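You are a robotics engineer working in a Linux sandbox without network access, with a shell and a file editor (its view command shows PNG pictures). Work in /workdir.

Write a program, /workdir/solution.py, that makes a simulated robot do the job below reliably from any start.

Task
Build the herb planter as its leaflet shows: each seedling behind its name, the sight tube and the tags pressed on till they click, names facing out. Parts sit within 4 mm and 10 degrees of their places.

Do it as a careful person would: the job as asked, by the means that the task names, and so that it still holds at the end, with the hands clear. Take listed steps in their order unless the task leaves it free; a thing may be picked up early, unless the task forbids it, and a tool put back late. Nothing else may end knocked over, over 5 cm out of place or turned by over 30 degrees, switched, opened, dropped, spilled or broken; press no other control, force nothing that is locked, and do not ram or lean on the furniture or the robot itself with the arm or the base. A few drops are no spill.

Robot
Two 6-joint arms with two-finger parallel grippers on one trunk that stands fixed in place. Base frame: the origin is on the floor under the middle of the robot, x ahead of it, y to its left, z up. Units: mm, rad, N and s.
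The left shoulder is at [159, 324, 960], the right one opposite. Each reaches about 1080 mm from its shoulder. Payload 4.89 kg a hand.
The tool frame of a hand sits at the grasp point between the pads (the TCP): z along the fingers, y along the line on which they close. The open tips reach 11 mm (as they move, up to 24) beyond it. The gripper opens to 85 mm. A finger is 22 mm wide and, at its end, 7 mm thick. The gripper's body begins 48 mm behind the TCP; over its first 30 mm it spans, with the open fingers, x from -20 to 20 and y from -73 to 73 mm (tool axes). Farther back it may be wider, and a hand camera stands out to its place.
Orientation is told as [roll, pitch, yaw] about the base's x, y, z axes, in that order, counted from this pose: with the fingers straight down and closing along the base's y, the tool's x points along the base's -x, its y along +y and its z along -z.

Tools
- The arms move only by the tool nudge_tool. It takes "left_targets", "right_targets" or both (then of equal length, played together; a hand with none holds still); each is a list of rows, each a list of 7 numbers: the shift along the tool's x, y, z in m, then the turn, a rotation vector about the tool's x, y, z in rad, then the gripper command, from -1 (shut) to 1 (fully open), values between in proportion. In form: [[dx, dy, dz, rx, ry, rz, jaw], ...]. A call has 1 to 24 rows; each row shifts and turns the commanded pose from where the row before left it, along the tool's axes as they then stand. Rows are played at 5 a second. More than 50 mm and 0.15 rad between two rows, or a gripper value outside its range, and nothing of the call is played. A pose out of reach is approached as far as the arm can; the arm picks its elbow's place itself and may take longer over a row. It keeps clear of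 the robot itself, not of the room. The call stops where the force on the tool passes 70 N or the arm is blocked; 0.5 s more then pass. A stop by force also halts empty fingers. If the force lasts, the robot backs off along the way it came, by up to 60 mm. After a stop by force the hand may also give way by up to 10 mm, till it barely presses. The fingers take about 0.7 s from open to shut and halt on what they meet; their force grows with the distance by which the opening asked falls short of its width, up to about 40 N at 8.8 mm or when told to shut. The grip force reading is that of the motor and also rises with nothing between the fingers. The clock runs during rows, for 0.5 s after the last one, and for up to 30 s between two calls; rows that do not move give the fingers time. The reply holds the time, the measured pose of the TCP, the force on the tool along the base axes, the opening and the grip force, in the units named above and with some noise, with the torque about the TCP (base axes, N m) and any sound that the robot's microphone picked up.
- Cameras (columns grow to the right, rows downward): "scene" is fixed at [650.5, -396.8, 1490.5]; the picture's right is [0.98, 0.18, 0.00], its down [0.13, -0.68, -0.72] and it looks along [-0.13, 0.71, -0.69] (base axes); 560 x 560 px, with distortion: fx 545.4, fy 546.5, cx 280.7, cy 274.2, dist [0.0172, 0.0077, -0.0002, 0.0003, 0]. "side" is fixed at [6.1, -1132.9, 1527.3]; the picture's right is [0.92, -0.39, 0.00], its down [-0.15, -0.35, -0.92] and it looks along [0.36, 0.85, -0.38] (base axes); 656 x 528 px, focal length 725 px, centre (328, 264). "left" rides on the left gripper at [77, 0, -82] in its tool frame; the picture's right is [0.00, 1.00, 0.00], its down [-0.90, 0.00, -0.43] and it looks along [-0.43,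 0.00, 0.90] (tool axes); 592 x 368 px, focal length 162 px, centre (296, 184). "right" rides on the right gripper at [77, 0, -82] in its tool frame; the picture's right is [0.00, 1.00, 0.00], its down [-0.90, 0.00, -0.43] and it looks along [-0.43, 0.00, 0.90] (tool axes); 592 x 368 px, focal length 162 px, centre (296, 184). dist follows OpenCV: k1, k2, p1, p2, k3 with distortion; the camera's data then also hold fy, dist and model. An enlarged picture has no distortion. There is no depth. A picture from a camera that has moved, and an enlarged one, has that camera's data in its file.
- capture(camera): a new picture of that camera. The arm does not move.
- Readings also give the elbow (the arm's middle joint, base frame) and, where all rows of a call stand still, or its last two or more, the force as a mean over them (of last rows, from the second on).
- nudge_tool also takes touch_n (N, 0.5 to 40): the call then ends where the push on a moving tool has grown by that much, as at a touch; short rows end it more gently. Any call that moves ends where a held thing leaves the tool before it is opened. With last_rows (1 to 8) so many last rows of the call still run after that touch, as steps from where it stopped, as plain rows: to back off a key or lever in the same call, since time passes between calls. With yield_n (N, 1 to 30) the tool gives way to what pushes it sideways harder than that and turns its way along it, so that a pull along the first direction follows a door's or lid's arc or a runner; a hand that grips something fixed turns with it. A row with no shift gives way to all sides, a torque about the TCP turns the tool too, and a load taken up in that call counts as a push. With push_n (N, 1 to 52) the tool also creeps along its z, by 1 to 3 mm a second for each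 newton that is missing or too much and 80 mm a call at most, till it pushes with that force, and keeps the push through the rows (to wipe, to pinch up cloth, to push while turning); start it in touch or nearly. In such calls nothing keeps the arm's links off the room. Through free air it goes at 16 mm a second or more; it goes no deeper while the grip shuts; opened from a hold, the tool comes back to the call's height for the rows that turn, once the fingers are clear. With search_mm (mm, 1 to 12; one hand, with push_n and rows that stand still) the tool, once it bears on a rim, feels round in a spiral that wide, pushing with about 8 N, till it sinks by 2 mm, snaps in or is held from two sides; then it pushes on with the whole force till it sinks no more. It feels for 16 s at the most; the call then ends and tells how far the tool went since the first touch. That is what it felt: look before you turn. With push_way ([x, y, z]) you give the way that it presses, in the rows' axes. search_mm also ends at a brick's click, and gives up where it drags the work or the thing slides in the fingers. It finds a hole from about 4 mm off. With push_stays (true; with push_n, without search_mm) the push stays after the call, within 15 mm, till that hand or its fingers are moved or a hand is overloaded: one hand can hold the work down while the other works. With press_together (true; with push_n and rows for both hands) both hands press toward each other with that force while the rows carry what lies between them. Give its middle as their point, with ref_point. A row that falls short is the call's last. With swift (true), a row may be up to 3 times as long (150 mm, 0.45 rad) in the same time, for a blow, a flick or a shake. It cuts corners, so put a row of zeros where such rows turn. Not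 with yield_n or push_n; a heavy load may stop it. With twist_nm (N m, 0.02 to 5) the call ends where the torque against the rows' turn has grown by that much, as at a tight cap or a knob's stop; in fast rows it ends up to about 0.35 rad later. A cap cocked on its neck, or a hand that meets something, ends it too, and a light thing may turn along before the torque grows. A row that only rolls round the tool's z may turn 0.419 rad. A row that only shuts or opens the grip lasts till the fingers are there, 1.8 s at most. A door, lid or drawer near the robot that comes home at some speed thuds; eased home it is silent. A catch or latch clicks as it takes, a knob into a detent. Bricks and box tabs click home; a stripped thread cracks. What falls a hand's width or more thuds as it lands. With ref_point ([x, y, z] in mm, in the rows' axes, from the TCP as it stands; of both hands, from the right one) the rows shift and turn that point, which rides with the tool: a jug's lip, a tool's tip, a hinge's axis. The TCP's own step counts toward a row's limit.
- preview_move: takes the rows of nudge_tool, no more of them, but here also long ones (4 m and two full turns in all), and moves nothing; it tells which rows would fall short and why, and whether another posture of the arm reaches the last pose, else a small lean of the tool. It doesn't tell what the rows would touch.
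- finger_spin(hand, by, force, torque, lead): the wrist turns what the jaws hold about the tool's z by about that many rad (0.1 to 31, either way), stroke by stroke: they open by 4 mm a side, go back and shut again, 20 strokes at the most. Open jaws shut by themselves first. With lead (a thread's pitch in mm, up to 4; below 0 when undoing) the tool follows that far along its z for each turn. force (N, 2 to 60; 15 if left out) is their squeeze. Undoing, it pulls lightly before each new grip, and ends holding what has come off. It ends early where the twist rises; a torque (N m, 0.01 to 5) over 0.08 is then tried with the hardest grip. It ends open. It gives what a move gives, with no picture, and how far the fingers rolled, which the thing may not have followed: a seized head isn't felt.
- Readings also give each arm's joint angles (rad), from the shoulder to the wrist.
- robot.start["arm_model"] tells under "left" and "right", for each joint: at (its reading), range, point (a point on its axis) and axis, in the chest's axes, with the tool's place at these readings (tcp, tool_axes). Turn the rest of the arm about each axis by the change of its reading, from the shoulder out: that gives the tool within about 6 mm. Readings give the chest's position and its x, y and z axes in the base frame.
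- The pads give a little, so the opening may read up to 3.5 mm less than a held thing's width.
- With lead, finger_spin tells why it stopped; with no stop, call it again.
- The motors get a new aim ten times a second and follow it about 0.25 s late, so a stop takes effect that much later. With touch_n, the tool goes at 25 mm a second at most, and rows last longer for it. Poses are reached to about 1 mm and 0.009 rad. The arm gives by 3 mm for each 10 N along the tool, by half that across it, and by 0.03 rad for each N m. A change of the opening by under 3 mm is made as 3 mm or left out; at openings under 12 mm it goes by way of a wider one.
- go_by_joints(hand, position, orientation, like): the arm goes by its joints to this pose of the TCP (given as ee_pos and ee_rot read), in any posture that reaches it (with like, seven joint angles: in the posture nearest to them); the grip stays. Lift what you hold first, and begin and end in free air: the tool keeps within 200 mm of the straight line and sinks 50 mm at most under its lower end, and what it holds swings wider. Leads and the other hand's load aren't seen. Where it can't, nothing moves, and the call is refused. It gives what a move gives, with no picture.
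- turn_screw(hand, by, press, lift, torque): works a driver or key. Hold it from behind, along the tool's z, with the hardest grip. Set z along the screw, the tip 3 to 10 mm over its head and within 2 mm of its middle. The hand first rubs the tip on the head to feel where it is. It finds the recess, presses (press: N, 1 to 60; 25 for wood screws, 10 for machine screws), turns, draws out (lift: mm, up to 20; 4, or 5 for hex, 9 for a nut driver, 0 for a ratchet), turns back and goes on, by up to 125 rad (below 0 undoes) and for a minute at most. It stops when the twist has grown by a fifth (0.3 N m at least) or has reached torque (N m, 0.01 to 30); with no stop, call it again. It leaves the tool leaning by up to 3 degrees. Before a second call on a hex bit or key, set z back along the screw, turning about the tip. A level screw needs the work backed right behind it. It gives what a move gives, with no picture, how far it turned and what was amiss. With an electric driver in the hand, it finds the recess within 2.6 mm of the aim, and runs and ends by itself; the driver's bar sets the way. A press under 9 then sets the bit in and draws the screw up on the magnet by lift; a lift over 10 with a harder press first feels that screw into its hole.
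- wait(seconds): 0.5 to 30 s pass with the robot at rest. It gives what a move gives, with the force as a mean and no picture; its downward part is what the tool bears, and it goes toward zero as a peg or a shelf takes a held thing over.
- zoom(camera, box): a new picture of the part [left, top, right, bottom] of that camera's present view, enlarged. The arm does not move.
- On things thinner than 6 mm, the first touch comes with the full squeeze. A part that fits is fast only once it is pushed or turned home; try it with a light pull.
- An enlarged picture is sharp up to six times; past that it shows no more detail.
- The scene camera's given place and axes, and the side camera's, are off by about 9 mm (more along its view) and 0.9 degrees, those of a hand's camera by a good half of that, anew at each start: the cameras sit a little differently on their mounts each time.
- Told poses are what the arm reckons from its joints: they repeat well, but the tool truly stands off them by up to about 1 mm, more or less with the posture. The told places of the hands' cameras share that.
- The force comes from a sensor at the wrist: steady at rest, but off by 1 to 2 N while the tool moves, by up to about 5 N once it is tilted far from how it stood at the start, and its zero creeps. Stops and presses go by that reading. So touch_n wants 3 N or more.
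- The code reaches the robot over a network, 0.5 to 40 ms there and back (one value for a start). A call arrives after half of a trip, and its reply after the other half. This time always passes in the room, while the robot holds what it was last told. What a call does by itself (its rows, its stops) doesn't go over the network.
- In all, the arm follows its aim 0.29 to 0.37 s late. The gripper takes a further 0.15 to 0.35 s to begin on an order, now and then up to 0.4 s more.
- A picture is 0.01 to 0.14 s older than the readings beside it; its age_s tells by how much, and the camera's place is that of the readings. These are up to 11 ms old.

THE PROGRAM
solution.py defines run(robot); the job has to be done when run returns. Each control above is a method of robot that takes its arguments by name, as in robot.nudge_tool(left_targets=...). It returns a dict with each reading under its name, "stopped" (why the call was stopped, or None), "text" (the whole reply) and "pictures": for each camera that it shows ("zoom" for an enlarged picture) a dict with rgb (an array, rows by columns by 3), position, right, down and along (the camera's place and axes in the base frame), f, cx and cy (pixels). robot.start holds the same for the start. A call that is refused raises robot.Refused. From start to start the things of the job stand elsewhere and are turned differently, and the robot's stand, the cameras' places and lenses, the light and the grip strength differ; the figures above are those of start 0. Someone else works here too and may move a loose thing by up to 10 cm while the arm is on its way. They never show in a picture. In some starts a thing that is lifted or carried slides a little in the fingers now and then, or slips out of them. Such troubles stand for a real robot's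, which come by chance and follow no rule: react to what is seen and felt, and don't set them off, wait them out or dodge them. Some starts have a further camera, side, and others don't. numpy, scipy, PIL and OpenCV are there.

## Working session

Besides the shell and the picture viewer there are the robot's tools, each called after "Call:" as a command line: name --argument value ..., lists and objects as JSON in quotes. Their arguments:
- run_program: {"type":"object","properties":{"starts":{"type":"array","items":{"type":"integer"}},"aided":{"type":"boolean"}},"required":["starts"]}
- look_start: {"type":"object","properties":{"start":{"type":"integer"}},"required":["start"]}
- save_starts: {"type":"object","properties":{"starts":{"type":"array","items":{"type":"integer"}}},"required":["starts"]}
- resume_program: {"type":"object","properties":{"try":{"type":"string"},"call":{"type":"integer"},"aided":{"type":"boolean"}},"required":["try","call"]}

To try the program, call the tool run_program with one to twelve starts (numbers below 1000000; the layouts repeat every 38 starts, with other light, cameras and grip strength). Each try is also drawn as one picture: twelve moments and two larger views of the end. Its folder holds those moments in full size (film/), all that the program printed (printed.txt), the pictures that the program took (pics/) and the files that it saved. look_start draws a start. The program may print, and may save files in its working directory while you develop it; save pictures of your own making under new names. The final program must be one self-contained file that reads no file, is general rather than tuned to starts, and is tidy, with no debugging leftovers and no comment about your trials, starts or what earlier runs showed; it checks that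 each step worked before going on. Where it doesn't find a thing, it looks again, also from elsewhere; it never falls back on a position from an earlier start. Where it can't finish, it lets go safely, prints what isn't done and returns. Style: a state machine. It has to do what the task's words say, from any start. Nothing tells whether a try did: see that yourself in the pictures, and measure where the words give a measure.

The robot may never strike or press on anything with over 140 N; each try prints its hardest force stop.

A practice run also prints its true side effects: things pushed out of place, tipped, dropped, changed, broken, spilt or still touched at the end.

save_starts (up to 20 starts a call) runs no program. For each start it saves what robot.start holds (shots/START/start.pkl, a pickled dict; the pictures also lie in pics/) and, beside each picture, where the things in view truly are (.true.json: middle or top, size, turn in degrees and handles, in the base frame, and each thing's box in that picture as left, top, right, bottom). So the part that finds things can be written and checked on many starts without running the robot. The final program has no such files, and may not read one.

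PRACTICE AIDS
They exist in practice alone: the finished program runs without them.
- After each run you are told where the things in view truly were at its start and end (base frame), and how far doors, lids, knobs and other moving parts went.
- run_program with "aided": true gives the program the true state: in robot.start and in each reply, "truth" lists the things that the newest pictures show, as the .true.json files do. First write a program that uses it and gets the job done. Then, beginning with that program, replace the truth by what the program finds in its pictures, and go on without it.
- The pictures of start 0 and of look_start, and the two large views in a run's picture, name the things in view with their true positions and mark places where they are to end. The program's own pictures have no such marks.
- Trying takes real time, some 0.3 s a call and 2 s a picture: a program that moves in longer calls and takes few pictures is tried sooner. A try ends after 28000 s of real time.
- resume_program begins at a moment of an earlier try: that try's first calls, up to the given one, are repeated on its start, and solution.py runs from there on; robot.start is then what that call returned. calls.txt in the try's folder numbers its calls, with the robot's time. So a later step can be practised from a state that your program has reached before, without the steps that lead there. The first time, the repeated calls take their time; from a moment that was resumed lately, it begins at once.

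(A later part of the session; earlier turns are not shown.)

```bash
cd /workdir && cat build.py && cat src/a_geom.py src/b_kit.py
```

```text
import sys,glob
files=sorted(glob.glob('src/[a-%s]_*.py'%sys.argv[1]))+sys.argv[2:]
open('solution.py','w').write('\n\n'.join(open(f).read().strip('\n')+'\n' for f in files))
compile(open('solution.py').read(),'solution.py','exec')
import copy
import functools
import itertools

import cv2
import numpy as np
from scipy import ndimage
from scipy.spatial.transform import Rotation

# ------------------------------------------------------------------ geometry
# Lengths are in mm and angles in rad. A pose is a 4 x 4 matrix.

rad, inverse = np.radians, np.linalg.inv
UP = np.array([0.0, 0.0, 1.0])


def shift(x=0.0, y=0.0, z=0.0):
    pose = np.eye(4)
    pose[:3, 3] = x, y, z
    return pose


def spin(x=0.0, y=0.0, z=0.0):
    """The pose that turns by the rotation vector (x, y, z)."""
    pose = np.eye(4)
    pose[:3, :3] = cv2.Rodrigues(np.array([x, y, z], float))[0]
    return pose


def apply(pose, points):
    return np.asarray(points, float) @ pose[:3, :3].T + pose[:3, 3]


def heading(vector):
    return float(np.arctan2(vector[1], vector[0]))


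def full_turn(count):
    return np.linspace(0, 2 * np.pi, count, endpoint=False)


def rotation_vector(pose):
    return Rotation.from_matrix(pose[:3, :3]).as_rotvec()


def circle(radius, z, x=0.0, y=0.0, count=48):
    a = full_turn(count)
    return np.stack([x + radius * np.cos(a), y + radius * np.sin(a), np.full(count, float(z))], 1)


class Round:
    """A convex solid of revolution, given by the (radius, z) corners of its profile."""

    def __init__(self, colour, *profile, x=0.0, y=0.0):
        self.colour, self.x, self.y = colour, x, y
        self.vertices = np.vstack([circle(r, z, x, y) for r, z in profile])
        self.radius = max(r for r, _ in profile)
        self.low, self.high = profile[0][1], profile[-1][1]

    def skin(self):
        levels = np.linspace(self.low, self.high, int((self.high - self.low) / 20) + 2)
        return np.vstack([circle(self.radius, z, self.x, self.y, 10) for z in levels])

    def distance(self, p):
        side = np.hypot(p[:, 0] - self.x, p[:, 1] - self.y) - self.radius
        end = np.maximum(self.low - p[:, 2], p[:, 2] - self.high)
        return np.minimum(np.maximum(side, end), 0) + np.hypot(np.maximum(side, 0), np.maximum(end, 0))


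class Block:
    """A box, given by its ranges along x, y and z."""

    def __init__(self, colour, *ranges):
        self.colour = colour
        self.vertices = np.array(list(itertools.product(*ranges)), float)
        self.middle, self.half = np.mean(ranges, 1), np.ptp(ranges, axis=1) / 2

    def skin(self):
        return self.middle + list(itertools.product(*(np.linspace(-h, h, int(h / 10) + 2) for h in self.half)))

    def distance(self, p):
        d = np.abs(p - self.middle) - self.half
        return np.minimum(d.max(1), 0) + np.linalg.norm(np.maximum(d, 0), axis=1)


class Flat:
    """A convex patch of print, given by its (x, y) corners."""

    def __init__(self, colour, *corners):
        self.colour, self.vertices = colour, np.c_[np.array(corners, float), np.zeros(len(corners))]

    def skin(self):
        return self.vertices
# ------------------------------------------------------------------- the kit
# A part's frame lies in the middle of its foot, with z up. On the trough and the
# deck x points to the float's end; the shelf and the names are on the -y side.

STATIONS = (-94.0, -28.0, 38.0)     # pegs and holes along the trough
GAUGE = 102.0                       # the float's ring and the deck's bushing
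SHELF_PEGS = -55.0
FLOOR, POT_FOOT, DECK_FOOT, RIM, DECK_TOP = 7.8, 32.8, 58.0, 63.5, 71.3     # heights in the planter
HERBS = ("basil", "coriander", "chive")
TAGS = ("purple tag", "green tag", "yellow tag")
FOLIAGE = Round(None, (8, 55), (22, 72), (22, 102))


class Shape:
    """What a kind of part looks like and how it can rest on the table."""

    def __init__(self, pieces, rims=(), holes=(), lying=(), round_=True, body=None, snags=(), contrast=0.5, seen=0.4):
        self.pieces = pieces        # convex solids; those with no colour only hide things
        self.body = body or pieces  # convex solids that block the robot and its sight
        self.snags = list(snags)    # further ones that only the fingers need to mind
        self.contrast = contrast    # the step in log colour at which one of its edges counts in full
        self.seen = seen            # standing, it is there if this share of its edges shows
        self.rims = rims            # further convex outlines that show from above, by their corners
        self.holes = holes          # round solids that are cut out of the body
        self.lying = [rad(a) for a in lying]
        self.round = round_
        self.solid = np.vstack([p.vertices for p in pieces if p.colour])
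        self.middle = np.array([0, 0, self.solid[:, 2].max() / 2])
        corners = np.vstack([p.vertices for p in pieces])
        self.extent = np.linalg.norm(corners - self.middle, axis=1).max()
        self.colour = next(p.colour for p in pieces if p.colour)
        self.skin = np.vstack([p.skin() for p in self.body])

    def resting(self, x, y, level, yaw=0.0, tip=0.0):
        """The pose with the middle over (x, y), tipped about its x, lying on that level."""
        pose = shift(x, y) @ spin(z=yaw) @ spin(x=tip) @ shift(*-self.middle)
        return shift(z=level - apply(pose, self.solid)[:, 2].min()) @ pose

    def squeezed(self, way, width):
        """A copy that is pressed to a width along a direction."""
        other, loss = copy.deepcopy(self), max(0, 1 - width / np.ptp(self.solid @ way))
        for vertices in [piece.vertices for piece in other.pieces] + other.rims:
            vertices -= loss * np.outer((vertices - self.middle) @ way, way)
        return other


def trough_walls(thickness, height):
    length, width = (-134.7, 134.7), (-34.7, 34.7)
    sides = [Block(None, length, y, (0, height)) for y in ((-34.7, thickness - 34.7), (34.7 - thickness, 34.7))]
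    ends = [Block(None, x, width, (0, height)) for x in ((-134.7, thickness - 134.7), (134.7 - thickness, 134.7))]
    return sides + ends


def trough_shape():
    box = Block("teal", (-134.7, 134.7), (-34.7, 34.7), (0, RIM))
    floor = Block(None, (-134.7, 134.7), (-34.7, 34.7), (0, 7.5))
    shelf = Block("teal", (-122.1, 65.8), (-67.8, -34.7), (0, 8))
    mouth = np.array([(-131.5, -31.5, RIM), (131.5, -31.5, RIM), (131.5, 31.5, RIM), (-131.5, 31.5, RIM)])
    places = [(x, y, foot, top) for x in STATIONS for y, foot, top in ((0, FLOOR, 25), (SHELF_PEGS, 8, 20.8))]
    tips = [circle(2.7, top, x, y) for x, y, _, top in places]
    pegs = [np.vstack([circle(4, foot, x, y), circle(4, top - 2, x, y), circle(2.7, top, x, y)])
            for x, y, foot, top in places]
    snags = [Round(None, (4, 0), (4, top), x=x, y=y) for x, y, _, top in places]
    snags += [Round(None, (17, 0), (17, 14), x=GAUGE), floor, *trough_walls(6.6, DECK_FOOT)]
    return Shape([box, shelf], rims=[mouth, *pegs, *tips, circle(13.6, 14, GAUGE), circle(17, 14, GAUGE)],
                 round_=False, body=[*trough_walls(3.2, RIM), shelf], snags=snags)


def deck_shape():
    board = Block("wood", (-130.9, 130.9), (-30.9, 30.9), (0, 13.3))
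    bushing = Round(None, (8.5, 13.3), (8.5, 22.3), x=GAUGE)
    rims = [circle(22.4, 13.3, x) for x in STATIONS] + [circle(8.5, 22.3, GAUGE), circle(5.3, 22.3, GAUGE)]
    holes = [Round(None, (22.4, -30), (22.4, 40), x=x) for x in STATIONS]
    return Shape([board, bushing], rims=rims, holes=holes, round_=False, seen=0.6)


def tag_shape(colour):
    socket, plate = Round(colour, (9.5, 0), (9.5, 14.2)), Block(colour, (-24.5, 24.5), (-2.3, 2.3), (14.5, 33.8))
    return Shape([socket, plate], lying=[108], round_=False)


SEEDLING = Shape([Round("dark", (15.5, 0), (17.8, 11), (17.8, 55)), FOLIAGE], rims=[circle(17.8, 55)], lying=[90])
SHAPES = {
    "trough": trough_shape(),
    "deck": deck_shape(),
    "wick": Shape([Round("dark", (10.9, 0), (10.9, 24.9))], rims=[circle(4.4, 24.9), circle(10.9, 24.9)],
                  lying=[90], seen=0.72),
    "float": Shape([Round("red", (3.3, 20.3), (3.3, 84.5)), Round("white", (13, 0), (13, 20.3))],
                   lying=[90, 98.5], contrast=0.2),
    "tube": Shape([Round("dark", (13.4, 0), (13.4, 9.3)), Round("dark", (12.2, 40.4), (12.2, 45.8))],
                  rims=[circle(13.4, 9.3), circle(12.2, 45.8)], lying=[91.7],
                  body=[Round(None, (13.4, 0), (13.4, 45.8))]),
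    "pot": Shape([Round("clay", (20.8, 0), (22.5, 39.1)), Round("clay", (25.9, 39.1), (25.9, 49.7))],
                 rims=[circle(18.65, 49.7), circle(25.9, 49.7)], lying=[82.6]),
    **{herb: SEEDLING for herb in HERBS},
    **{tag: tag_shape(tag.split()[0]) for tag in TAGS},
}
KIT = {"wick": 3, "float": 1, "deck": 1, "tube": 1, "pot": 3, **{kind: 1 for kind in HERBS + TAGS}}


def family(kind):
    return "seedling" if kind in HERBS else kind.split()[-1]


class Part:
    def __init__(self, kind, pose, score=1.0):
        self.kind, self.shape, self.pose, self.score = kind, SHAPES[kind], pose, score
        self.read = False       # whether it is known on which face a tag bears its name

    @property
    def middle(self):
        return apply(self.pose, self.shape.middle)

    @property
    def upright(self):
        return self.pose[2, 2] > 0.9

    @property
    def headed(self):
        """Whether it matters which way it is turned on the table."""
        return not (self.shape.round and abs(self.pose[2, 2]) > 0.9)

    @property
    def end_for_end(self):
        return self.pose @ shift(*self.shape.middle) @ spin(y=np.pi) @ shift(*-self.shape.middle)

    @property
    def outline(self):
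        return apply(self.pose, self.shape.solid)

    def distance(self, points):
        local = apply(inverse(self.pose), points)
        return np.min([piece.distance(local) for piece in self.shape.pieces], 0)

    def gap(self, points, snags=False):
        local = apply(inverse(self.pose), points)
        solid = np.min([piece.distance(local) for piece in self.shape.body + self.shape.snags * snags], 0)
        return np.max([solid, *(-hole.distance(local) for hole in self.shape.holes)], 0)


# ------------------------------------------------------------------ the hand

TOOL_DOWN = np.diag([-1.0, 1.0, -1.0, 1.0])
CAMERA_IN_TOOL = shift(77, 0, -82) @ spin(y=rad(-25.53)) @ spin(z=np.pi / 2)
CAMERA_SIZE = np.array([592.0, 368.0])
CAMERA_FOCUS = 161.6
FULL_OPENING = 85.0


def tip_reach(opening):
    """How far the fingertips reach beyond the TCP; they swing on links."""
    return np.sqrt(57.5 ** 2 - (opening / 2 - 5.7) ** 2) - 33.2


def finger_links(opening):
    """The bars of one finger as (y, z) of both ends, half thickness and half width."""
    y, tip = opening / 2, tip_reach(opening)
    knuckle = np.interp(opening, (0, 36, 60, 85), (56.6, 62, 64, 63.7)), np.interp(opening, (0, 85), (-63, -89))
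    return [((y + 3.5, tip - 3.5), (y + 3.5, tip - 36), 3.5, 11),
            ((y + 10, tip - 10), (y + 10, tip - 40), 3.5, 7),
            ((y + 8.5, tip - 45), (y + 27, tip - 51), 6, 14),
            ((y + 27, tip - 51), knuckle, 6, 14),
            ((y + 8.5, tip - 45), (13.3, -79), 6, 19.5)]


def hand_solids(opening):
    """Convex pieces of the fingers and the palm in the tool's frame."""
    solids = [Block(None, (-20, 20), (-30, 30), (-75, -48)).vertices]
    for *ends, thick, wide in finger_links(opening):
        bar = np.array([(x, y + dy, z + dz) for y, z in ends for x in (-wide, wide)
                        for dy in (-thick, thick) for dz in (-thick, thick)])
        solids += [bar, bar * (1, -1, 1)]
    return solids


@functools.lru_cache(None)
def hand_balls(opening):
    """Rows of (x, y, z, radius) that fill the gripper and its camera, in the tool's frame."""
    balls = [(x, opening / 2 + y, tip_reach(opening), 0) for x in (-11, 11) for y in (0, 7)]
    for start, end, thick, wide in finger_links(opening):
        along = np.linspace(start, end, int(np.hypot(*np.subtract(end, start)) / (1.8 * thick)) + 2)
        across = np.linspace(thick - wide, wide - thick, int((wide - thick) / (1.1 * thick)) + 2)
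        balls += [(x, y, z, thick) for y, z in along for x in across]
    balls += [(0, 12, -66, 20), (0, 15, -100, 32), (-43, 7, -95, 16), (-43, 7, -110, 16)]
    balls += [(x, -y, z, r) for x, y, z, r in balls]
    return np.array(balls + [(0, 0, -122, 40), (50, 0, -112, 13), (77, 0, -100, 21)], float)
```

```bash
cd /workdir && cat src/c_vision.py
```

```text
# -------------------------------------------------------------------- seeing

def ramp(value, zero, one):
    return np.clip((value - zero) / (one - zero), 0, 1)


# How much a pixel looks like a colour, from log(R/G), log(B/G) and the log of its
# brightness, all taken relative to the table top.
COLOURS = {
    "teal": lambda r, b, l: ramp(r, -0.03, -0.12) * ramp(b, -0.42, -0.28) * ramp(b, 0.6, 0.4),
    "green": lambda r, b, l: ramp(r, -0.04, -0.16) * ramp(b, -0.2, -0.36),
    "wood": lambda r, b, l: ramp(b, -0.16, -0.28) * ramp(b, -0.72, -0.58) * ramp(r, 0.03, 0.1) * ramp(r, 0.55, 0.42)
    * ramp(l, -1.7, -1.2),
    "yellow": lambda r, b, l: ramp(b + 0.8 * r, -0.33, -0.46) * ramp(r, -0.12, -0.02) * ramp(r, 0.5, 0.38)
    * ramp(l, -2.3, -1.8),
    "purple": lambda r, b, l: ramp(r, 0.13, 0.27) * ramp(b, 0.04, 0.18) * ramp(l, -2.4, -1.9),
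    "clay": lambda r, b, l: ramp(r, 0.38, 0.58) * ramp(b, 0.05, -0.2),
    "red": lambda r, b, l: ramp(r, 0.35, 0.7) * ramp(b + 0.1 * r, -0.36, -0.22) * ramp(b, 0.25, 0.1),
    "dark": lambda r, b, l: ramp(l - np.maximum(ndimage.grey_closing(l, 61), 0), -0.7, -1.25) * ramp(r, -0.16, -0.02)
    * ramp(r, 0.55, 0.38),
    "pale": lambda r, b, l: ramp(np.abs(r - 0.04), 0.2, 0.12) * ramp(np.abs(b), 0.27, 0.17) * ramp(l, -1.2, -0.85),
    "print": lambda r, b, l: np.max([ramp(l - ndimage.grey_closing(l, 61), -0.25, -0.55), ramp(r, -0.03, -0.15),
                                     ramp(b, -0.2, -0.4)], 0),
}


def sample(image, pixels):
    """Bilinear samples of an image at an array of (column, row) places."""
    flat = pixels.reshape(-1, 2).astype(np.float32)
    padded = np.vstack([flat, np.zeros((-len(flat) % 512, 2), np.float32)]).reshape(-1, 512, 2)
    values = cv2.remap(image, padded, None, cv2.INTER_LINEAR, borderMode=cv2.BORDER_REPLICATE)
    return values.reshape(-1, *image.shape[2:])[:len(flat)].reshape(pixels.shape[:-1] + image.shape[2:])


class Camera:
    """What is learnt about the hand camera: its place on the mount and its colour cast."""

    def __init__(self):
        self.mount = np.eye(4)
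        self.white = np.ones(3)


class View:
    """One picture of the hand camera."""

    def __init__(self, picture, camera, opening):
        self.camera, self.opening = camera, opening
        self.rgb = cv2.GaussianBlur(picture["rgb"].astype(np.float32), (0, 0), 0.7)
        self.size = np.array(self.rgb.shape[1::-1])
        self.focus, self.centre = picture["f"], np.array([picture["cx"], picture["cy"]]) - 0.5
        self.told = shift(*picture["position"])
        axes = np.stack([picture["right"], picture["down"], picture["along"]], 1)
        self.told[:3, :3] = Rotation.from_matrix(axes).as_matrix()
        self.tool = self.told @ inverse(CAMERA_IN_TOOL)
        self.tints, self.fingers = {}, None

    def log(self):
        return np.log(cv2.GaussianBlur(self.rgb, (0, 0), 0.5) / self.camera.white + 0.04).astype(np.float32)

    @property
    def pose(self):
        return self.told @ self.camera.mount

    def project(self, points):
        """The pixels of points and how many pixels a millimetre takes there."""
        local = apply(inverse(self.pose), points)
        scale = self.focus / np.maximum(local[..., 2], 5.0)
        return local[..., :2] * scale[..., None] + self.centre, scale

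    def ground(self, pixels, level):
        """Where the rays of pixels meet a level."""
        pose = self.pose
        rays = np.c_[(pixels - self.centre) / self.focus, np.ones(len(pixels))] @ pose[:3, :3].T
        return pose[:3, 3] + rays * ((level - pose[2, 3]) / np.minimum(rays[:, 2:], -1e-3))

    def tint(self, colour):
        if colour not in self.tints:
            red, green, blue = self.log.transpose(2, 0, 1)
            self.tints[colour] = COLOURS[colour](red - green, blue - green, np.log(np.exp(self.log).mean(2)))
        return self.tints[colour]

    def cover(self, solids, grow=0.0):
        """A mask of convex solids, each given by its vertices, grown by some millimetres."""
        mask = np.zeros(self.rgb.shape[:2], np.uint8)
        for vertices in solids:
            pixels, scale = self.project(vertices)
            if scale.min() < self.focus / 6:
                hull = cv2.convexHull(np.round(np.clip(pixels, -9000, 9000)).astype(np.int32))
                cv2.fillConvexPoly(mask, hull, 1)
                if grow:
                    cv2.polylines(mask, [hull], True, 1, int(np.clip(2 * grow * scale.min(), 1, 60)))
        return mask

    def shows(self, pixels):
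        """Which pixels lie in the picture, clear of the fingers."""
        if self.fingers is None:
            self.fingers = self.cover([apply(self.tool, solid) for solid in hand_solids(self.opening)], 1.0)
        inside = ((pixels > 3) & (pixels < self.size - 4)).all(-1)
        index = np.clip(np.round(pixels), 0, self.size - 1).astype(int)
        return inside & (self.fingers[index[..., 1], index[..., 0]] == 0)

    def sees(self, points, others):
        """Which points have none of some parts between them and the camera."""
        toward = self.pose[:3, 3] - points
        toward /= np.linalg.norm(toward, axis=1, keepdims=True)
        rays = (points[:, None] + np.arange(4, 170, 4.0)[:, None] * toward[:, None]).reshape(-1, 3)
        hit = np.zeros(len(rays), bool)
        for other in others:
            near = ((rays - other.middle) ** 2).sum(1) < (other.shape.extent + 2) ** 2
            if near.any():
                hit[near] |= other.gap(rays[near]) < 1.2
        return ~hit.reshape(len(points), -1).any(1)


def trace(view, vertices, pose, spacing):
    """Points along the outline of a convex solid, in its own frame, and their outward normals in the picture."""
    pixels, scale = view.project(apply(pose, vertices))
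    start = cv2.convexHull(pixels.astype(np.float32), returnPoints=False)[:, 0]
    end = np.roll(start, -1)
    sides = pixels[end] - pixels[start]
    lengths = np.maximum(np.linalg.norm(sides, axis=1), 1e-9)
    way = np.r_[0, np.cumsum(lengths)]
    marks = np.linspace(0, way[-1], int(np.clip(way[-1] / max(spacing * scale.mean(), 2), 16, 300)), endpoint=False)
    side = np.searchsorted(way, marks, "right") - 1
    share = ((marks - way[side]) / lengths[side])[:, None]
    normals = sides[side][:, ::-1] * (1, -1) / lengths[side][:, None]
    return vertices[start[side]] * (1 - share) + vertices[end[side]] * share, normals


def outlines(view, shape, pose, spacing, rims=False, others=()):
    """The visible edges of a shape, as a list of (points, normals, colour inside or None)."""
    edges = []
    eye = apply(inverse(pose), view.pose[:3, 3])
    sources = [(piece, piece.vertices) for piece in shape.pieces if piece.colour]
    if rims:
        sources += [(None, rim) for rim in shape.rims if eye[2] > rim[0, 2] + 20]
    for piece, vertices in sources:
        points, normals = trace(view, vertices, pose, spacing)
        keep = np.ones(len(points), bool)
        pixels = view.project(apply(pose, points))[0]
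        for other in shape.pieces:
            in_front = np.linalg.norm(other.vertices.mean(0) - eye) < np.linalg.norm(vertices.mean(0) - eye)
            if other is not piece and (other.colour == piece.colour or in_front if piece else other is FOLIAGE):
                hull = cv2.convexHull(view.project(apply(pose, other.vertices))[0].astype(np.float32))[:, 0]
                sides = np.roll(hull, -1, 0) - hull
                offsets = pixels[:, None] - hull
                depth = (sides[:, 0] * offsets[..., 1] - sides[:, 1] * offsets[..., 0])
                keep &= (depth / np.maximum(np.linalg.norm(sides, axis=1), 1e-9)).min(1) < -1.5
        screens = [*others, Part("trough", pose)] if shape is SHAPES["trough"] and not piece else others
        keep &= ((pixels > -60) & (pixels < view.size + 60)).all(1) | (not rims)
        if len(screens) and keep.any():
            keep[keep] = view.sees(apply(pose, points[keep]), screens)
        if keep.any():
            colour = piece.colour if piece and piece.colour in COLOURS else None
            edges.append((points[keep], normals[keep], colour))
    return edges


def match(view, shape, pose, offsets, slack, others=()):
    """How well the shape's outline borders its colour when shifted by each offset; nan where it isn't in view."""
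    total, seen, count = np.zeros(len(offsets)), np.zeros(len(offsets)), 0
    for points, normals, colour in outlines(view, shape, pose, max(3.0, shape.extent / 12), False, others):
        if colour:
            pixels, scale = view.project(apply(pose, points) + offsets[:, None])
            step = normals * np.maximum(slack * scale, 1.5)[..., None]
            inner = normals * np.maximum(min(slack, 2.2) * scale, 1.5)[..., None] if shape.extent < 100 else step
            visible = view.shows(pixels + step) & view.shows(pixels - inner)
            tint = view.tint(colour)
            total += ((sample(tint, pixels - inner) - sample(tint, pixels + step)) * visible).sum(1)
            seen += visible.sum(1)
            count += len(points)
    score = total / np.maximum(seen, 1)
    if shape.holes and not len(others):
        pixels = view.project(apply(pose, [(hole.x, hole.y, 5) for hole in shape.holes]) + offsets[:, None])[0]
        score -= (sample(view.tint(shape.colour), pixels) * view.shows(pixels)).mean(1) / 2
    return np.where(seen > max(0.4 * count, 6), score, np.nan)


def edge_count(view, shape, pose, offsets, slack, spacing, others=()):
    """For each offset: how many points on the shape's edges lie on an edge in the picture, and how many are in view."""
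    total, seen = np.zeros(len(offsets)), np.zeros(len(offsets))
    for points, normals, colour in outlines(view, shape, pose, spacing, True, others):
        pixels, scale = view.project(apply(pose, points) + offsets[:, None])
        step = normals * np.maximum(slack * scale, 1.2)[..., None]
        visible = view.shows(pixels + step) & view.shows(pixels - step)
        jump = sample(view.log, pixels + step) - sample(view.log, pixels - step)
        edge = ramp(np.linalg.norm(jump, axis=2), 0.08, shape.contrast)
        if colour:
            inside = sample(view.tint(colour), pixels - 2.5 * step)
            if colour == "dark":        # a glossy black may shine, but stays darker than the table
                inside = np.maximum(inside, ramp(jump.mean(2), 0.25, 0.5))
            edge *= 0.2 + 0.8 * inside
        total += (edge * visible).sum(1)
        seen += visible.sum(1)
    return total, seen


def sharpness(view, shape, pose, offsets, slack, others=()):
    """Like match, but finer: the share of all of the shape's edges that lie on an edge in the picture."""
    total, seen = edge_count(view, shape, pose, offsets, slack, min(3.0, shape.extent / 15), others)
    return np.where(seen >= 12, total / np.maximum(seen, max(0.8 * seen.max(), 1)), np.nan)


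def grid(radius, step):
    line = np.arange(-round(radius / step), round(radius / step) + 1) * step
    return np.array([(x, y, 0.0) for x in line for y in line])


def search(views, shape, poses, offsets, slack, others=()):
    """The best of some poses, each tried at all offsets, and its score: the mean of its best views."""
    best, judge = (-1.0, poses[0]), match if slack > 1 else sharpness
    for pose in poses:
        scores = np.array([judge(view, shape, pose, offsets, slack, others) for view in views])
        ranked = -np.sort(-scores, 0)[:3]
        count = np.isfinite(ranked).sum(0)
        doubt = np.where(count < min(2, len(views)), 0.15, 0.0)
        score = np.nansum(ranked, 0) / np.maximum(count, 1) - doubt
        index = score.argmax()
        if score[index] > best[0]:
            best = (score[index], shift(*offsets[index]) @ pose)
    return best


def evidence(views, part, others=(), slack=0.8):
    """The share of a part's edges that the pictures show where its pose puts them."""
    return search(views, part.shape, [part.pose], np.zeros((1, 3)), slack, others)[0]


def confirm(views, part, others):
    """Whether a part is seen at its pose. Other things' edges can look like a wick's, so its colour counts too."""
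    part.score, needed = evidence(views, part, others), part.shape.seen if part.upright else 0.45
    if part.score <= needed or part.kind != "wick":
        return part.score > needed
    points, shades = 0.7 * part.outline + 0.3 * part.middle, []
    for view in views:
        pixels = view.project(points)[0]
        shades += list(sample(view.tint("dark"), pixels)[view.shows(pixels) & view.sees(points, others)])
    return sum(shades) > 0.3 * len(shades)


def hidden(view, part, others):
    """Whether much of a part lies behind other parts or the fingers, or beyond the picture."""
    whole = sum(len(points) for points, _, _ in outlines(view, part.shape, part.pose, 1.5))
    clear = outlines(view, part.shape, part.pose, 1.5, False, [other for other in others if other is not part])
    return sum(view.shows(view.project(apply(part.pose, points))[0]).sum() for points, _, _ in clear) < 0.4 * whole


def find_edges(view, part, reach, others):
    """Pairs each outline point with the clearest edge within reach mm across it."""
    found = []
    spacing, others = min(2.5, part.shape.extent / 25), [other for other in others if other is not part]
    for points, normals, colour in outlines(view, part.shape, part.pose, spacing, reach <= 1.5, others):
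        pixels, scale = view.project(apply(part.pose, points))
        margin = normals * (0.6 * scale[:, None] + 1)
        keep = view.shows(pixels + margin) & view.shows(pixels - margin)
        if keep.sum() < 3 or (colour is None and reach > 1.5):
            continue
        points, normals, pixels, scale = points[keep], normals[keep], pixels[keep], scale[keep]
        half = int(np.clip(2 * reach * np.median(scale), 3, 90))
        steps = np.arange(-half - 6, half + 7) / 2
        line = pixels[:, None] + normals[:, None] * steps[:, None]
        profile = sample(view.rgb, line) / view.camera.white
        slope = np.linalg.norm(profile[:, 8:-4] - profile[:, 4:-8], axis=2)
        contrast = slope / (np.linalg.norm(profile[:, 8:-4] + profile[:, 4:-8], axis=2) / 2 + 0.15)
        border = np.ones(slope.shape)
        if colour:
            tint = sample(view.tint(colour), line)
            border = np.clip(tint[:, :-12] - tint[:, 12:] if reach > 1.5 else 0.3 + tint[:, :-12], 0.02, 1)
        peak = np.zeros(slope.shape, bool)
        peak[:, 1:-1] = (slope[:, 1:-1] >= slope[:, :-2]) & (slope[:, 1:-1] > slope[:, 2:])
        nearness = 1 - 0.3 * np.abs(steps[6:-6]) / steps[-7]
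        merit = np.sqrt(contrast) * border * peak * view.shows(line[:, 6:-6]) * nearness
        rows, index = np.arange(len(points)), np.clip(merit.argmax(1), 1, slope.shape[1] - 2)
        before, top, after = (slope[rows, index + k] for k in (-1, 0, 1))
        fine = np.clip((before - after) / (2 * np.minimum(before - 2 * top + after, -1e-6)), -0.5, 0.5)
        targets = pixels + normals * (steps[6:-6][index] + fine / 2)[:, None]
        weights = ramp(contrast[rows, index], 0.025, 0.12) * ramp(border[rows, index], 0.05, 0.5) * (merit.max(1) > 0)
        found.append((points, normals, targets, weights, np.full(len(points), colour is not None)))
    return [np.concatenate(column) for column in zip(*found)]


def fit(views, parts, place, spread, reaches, others=()):
    """Fits outlines to edges. place(x) sets the poses from the unknowns x, whose likely sizes are spread.

    Returns x and the share of the coloured outline that lies on an edge in the end."""
    spread = np.asarray(spread, float)
    x, share = np.zeros(len(spread)), 0.0
    place(x)
    for reach in reaches:
        pairs = [(view, part, find_edges(view, part, reach, others)) for view in views for part in parts]
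        pairs = [pair for pair in pairs if pair[2]]
        if not pairs:
            return x, 0.0
        weights, coloured = (np.concatenate([edges[k] for _, _, edges in pairs]) for k in (3, 4))

        def errors(values):
            place(values)
            rows = []
            for view, part, (points, normals, targets, _, _) in pairs:
                pixels, scale = view.project(apply(part.pose, points))
                rows.append(((pixels - targets) * normals).sum(1) / scale)
            return np.concatenate(rows)

        error = errors(x)
        slopes = np.stack([(errors(x + 1e-3 * spread * e) - error) / 1e-3 for e in np.eye(len(x))], 1)
        change = np.zeros(len(x))
        for width in reach * np.array([1.0, 0.6, 0.4, 0.25, 0.25]):
            trust = 0.5 * weights / (1 + ((error + slopes @ change) / width) ** 2) ** 2
            weighted = slopes.T * trust
            change = -np.linalg.solve(weighted @ slopes + np.eye(len(x)), weighted @ error + x / spread)
        x = x + change * spread
        share = float(((np.abs(errors(x)) < 0.7) & (weights > 0.3))[coloured].mean()) if coloured.any() else 0.0
    return x, share


def turn_about(part, pose, dx, dy, dz=0.0, yaw=0.0, roll=0.0, pitch=0.0):
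    """A pose shifted along the base's axes and turned about them through the part's middle."""
    middle = apply(pose, part.shape.middle)
    return shift(*(middle + (dx, dy, dz))) @ spin(roll, pitch, yaw) @ shift(*-middle) @ pose


def refine(views, part, others=(), reaches=(3, 2, 1.2, 1.0), rise=0.01, tilt=1e-6):
    """Fits a resting part's place and heading, and its height and slant as far as it may rise and tilt."""
    start = part.pose

    def place(x):
        part.pose = turn_about(part, start, *x)

    fit(views, [part], place, (10, 10, rise, 0.3 if part.headed else 1e-6, tilt, tilt), reaches, others)


def calibrate(views, camera, parts, level):
    """Finds the camera's place on its mount and the table's height from views of the same parts."""
    starts = [part.pose for part in parts]

    def place(x):
        camera.mount = shift(*x[:3]) @ spin(*x[3:6])
        for k, (part, start) in enumerate(zip(parts, starts)):
            dx, dy, yaw = x[7 + 3 * k:10 + 3 * k]
            part.pose = turn_about(part, start, dx, dy, x[6], yaw)

    spread = [6] * 3 + [0.015] * 3 + [3] + [20, 20, 0.1] * len(parts)
    x, share = fit(views, parts, place, spread, (20, 14, 9, 6, 4, 2.5, 1.5, 1.2, 1.0, 1.0), parts)
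    return level + x[6], share


def track(views, part, others, radius=8, turn=10, rise=0.01):
    """Finds a part again close to where it is thought to be; tells whether it is there."""
    others = [other for other in others if other is not part]
    count = int(np.ceil(rad(turn) * part.shape.extent / 1.5)) if part.headed else 0
    poses = [turn_about(part, part.pose, 0, 0, 0, rad(turn) * k / max(count, 1)) for k in range(-count, count + 1)]
    found = Part(part.kind, search(views, part.shape, poses, grid(radius, 0.8), 0.8, others)[1])
    refine(views, found, others, (1.3, 1.0, 0.8), rise)
    there = confirm(views, found, others)
    part.pose, part.score = found.pose if there else part.pose, found.score
    return there


def plug_shows(view, seedling, others):
    """Whether the top of a seedling's plug is seen where its pose puts it, under its leaves."""
    offsets = np.array([(x, y, z) for x in (-0.8, 0, 0.8) for y in (-0.8, 0, 0.8) for z in (-2, 0, 1.5)])
    others = [other for other in others if other is not seedling]
    total, seen = edge_count(view, seedling.shape, seedling.pose, offsets, 0.8, 1.0, others)
    seedling.score = (total / np.maximum(seen, 12)).max()
    return seedling.score > 0.5 and foliage([view], seedling).max() > 0.12


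def in_hand(view, part, held, others):
    """Where a part sits in the fingers, as its pose in the tool's frame; None if that isn't seen.

    It was last known at held, and may have slid or swung between the pads since; the less, the likelier."""
    tool, found = view.tool, Part(part.kind, None)
    if part.kind == "wick":
        found.shape = part.shape.squeezed(held[1, :3], view.opening + 0.25)
    others = [other for other in others if other is not part]
    pivot = tool @ shift(z=tip_reach(view.opening) - 8)
    down = np.cross(tool[:3, 1], np.cross(-UP, tool[:3, 1]))
    slides = np.array([(side, across, depth) for side in (0, -0.7, 0.7) for across in np.arange(-2.4, 2.5, 0.8)
                       for depth in np.arange(-4.8, 15, 0.8)])
    offsets = slides @ [tool[:3, 1], np.cross(tool[:3, 1], down), down]
    expected = max(edge_count(view, found.shape, tool @ held, np.zeros((1, 3)), 0.5, 1.5, others)[1][0], 25)

    def place(x):
        found.pose = shift(z=x[0]) @ pivot @ shift(x[1], x[2]) @ spin(*x[3:]) @ inverse(pivot) @ start

    for swings in ((0, 2, 4, 7, 10, 14, 19), range(22, 70, 4)):
        best, start = -np.inf, None
        for angle in {*swings, *(-swing for swing in swings)}:
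            pose = pivot @ spin(y=rad(angle)) @ inverse(pivot) @ tool @ held
            total, seen = edge_count(view, found.shape, pose, offsets, 0.5, 1.5, others)
            change = np.linalg.norm(slides * (1, 2.5, 1), axis=1) + 0.7 * abs(angle)
            merits = total / np.maximum(seen, 0.9 * expected) - 0.045 * np.sqrt(change)
            if merits.max() > best:
                best, start = merits.max(), shift(*offsets[merits.argmax()]) @ pose
        fit([view], [found], place, (1.5, 0.25, 0.7, 0.002, 0.02, 0.002), (1.3, 1.0, 0.8), others)
        there, part.score = confirm([view], found, others), found.score
        if there and part.score > (0.7 if swings[0] else 0.53):
            return inverse(tool) @ found.pose
    found.pose = tool @ held        # in front of something of its own colour it shows only faintly
    return held if part.kind != "wick" and evidence([view], found, others) > 0.3 else None


def lettering(view, tag, others):
    """Which face of a tag the camera sees, -1 or 1 along its y, and how much of it is white print (None if hidden)."""
    face = np.sign(apply(inverse(tag.pose), view.pose[:3, 3])[1])
    x, z = np.meshgrid(np.arange(-18, 18, 0.3), np.arange(18, 30, 0.3))
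    points = apply(tag.pose, np.stack([x, np.full(x.shape, 2.3 * face), z], -1))
    pixels = view.project(points)[0]
    weakest = (sample(view.rgb, pixels) / view.camera.white).min(-1).astype(np.float32) + 0.05
    ground = cv2.morphologyEx(weakest, cv2.MORPH_OPEN, np.ones((13, 13)))
    seen = view.shows(pixels) & view.sees(points.reshape(-1, 3), [p for p in others if p is not tag]).reshape(x.shape)
    return face, float((weakest / ground > 1.3)[seen].mean()) if seen.mean() > 0.5 else None
```

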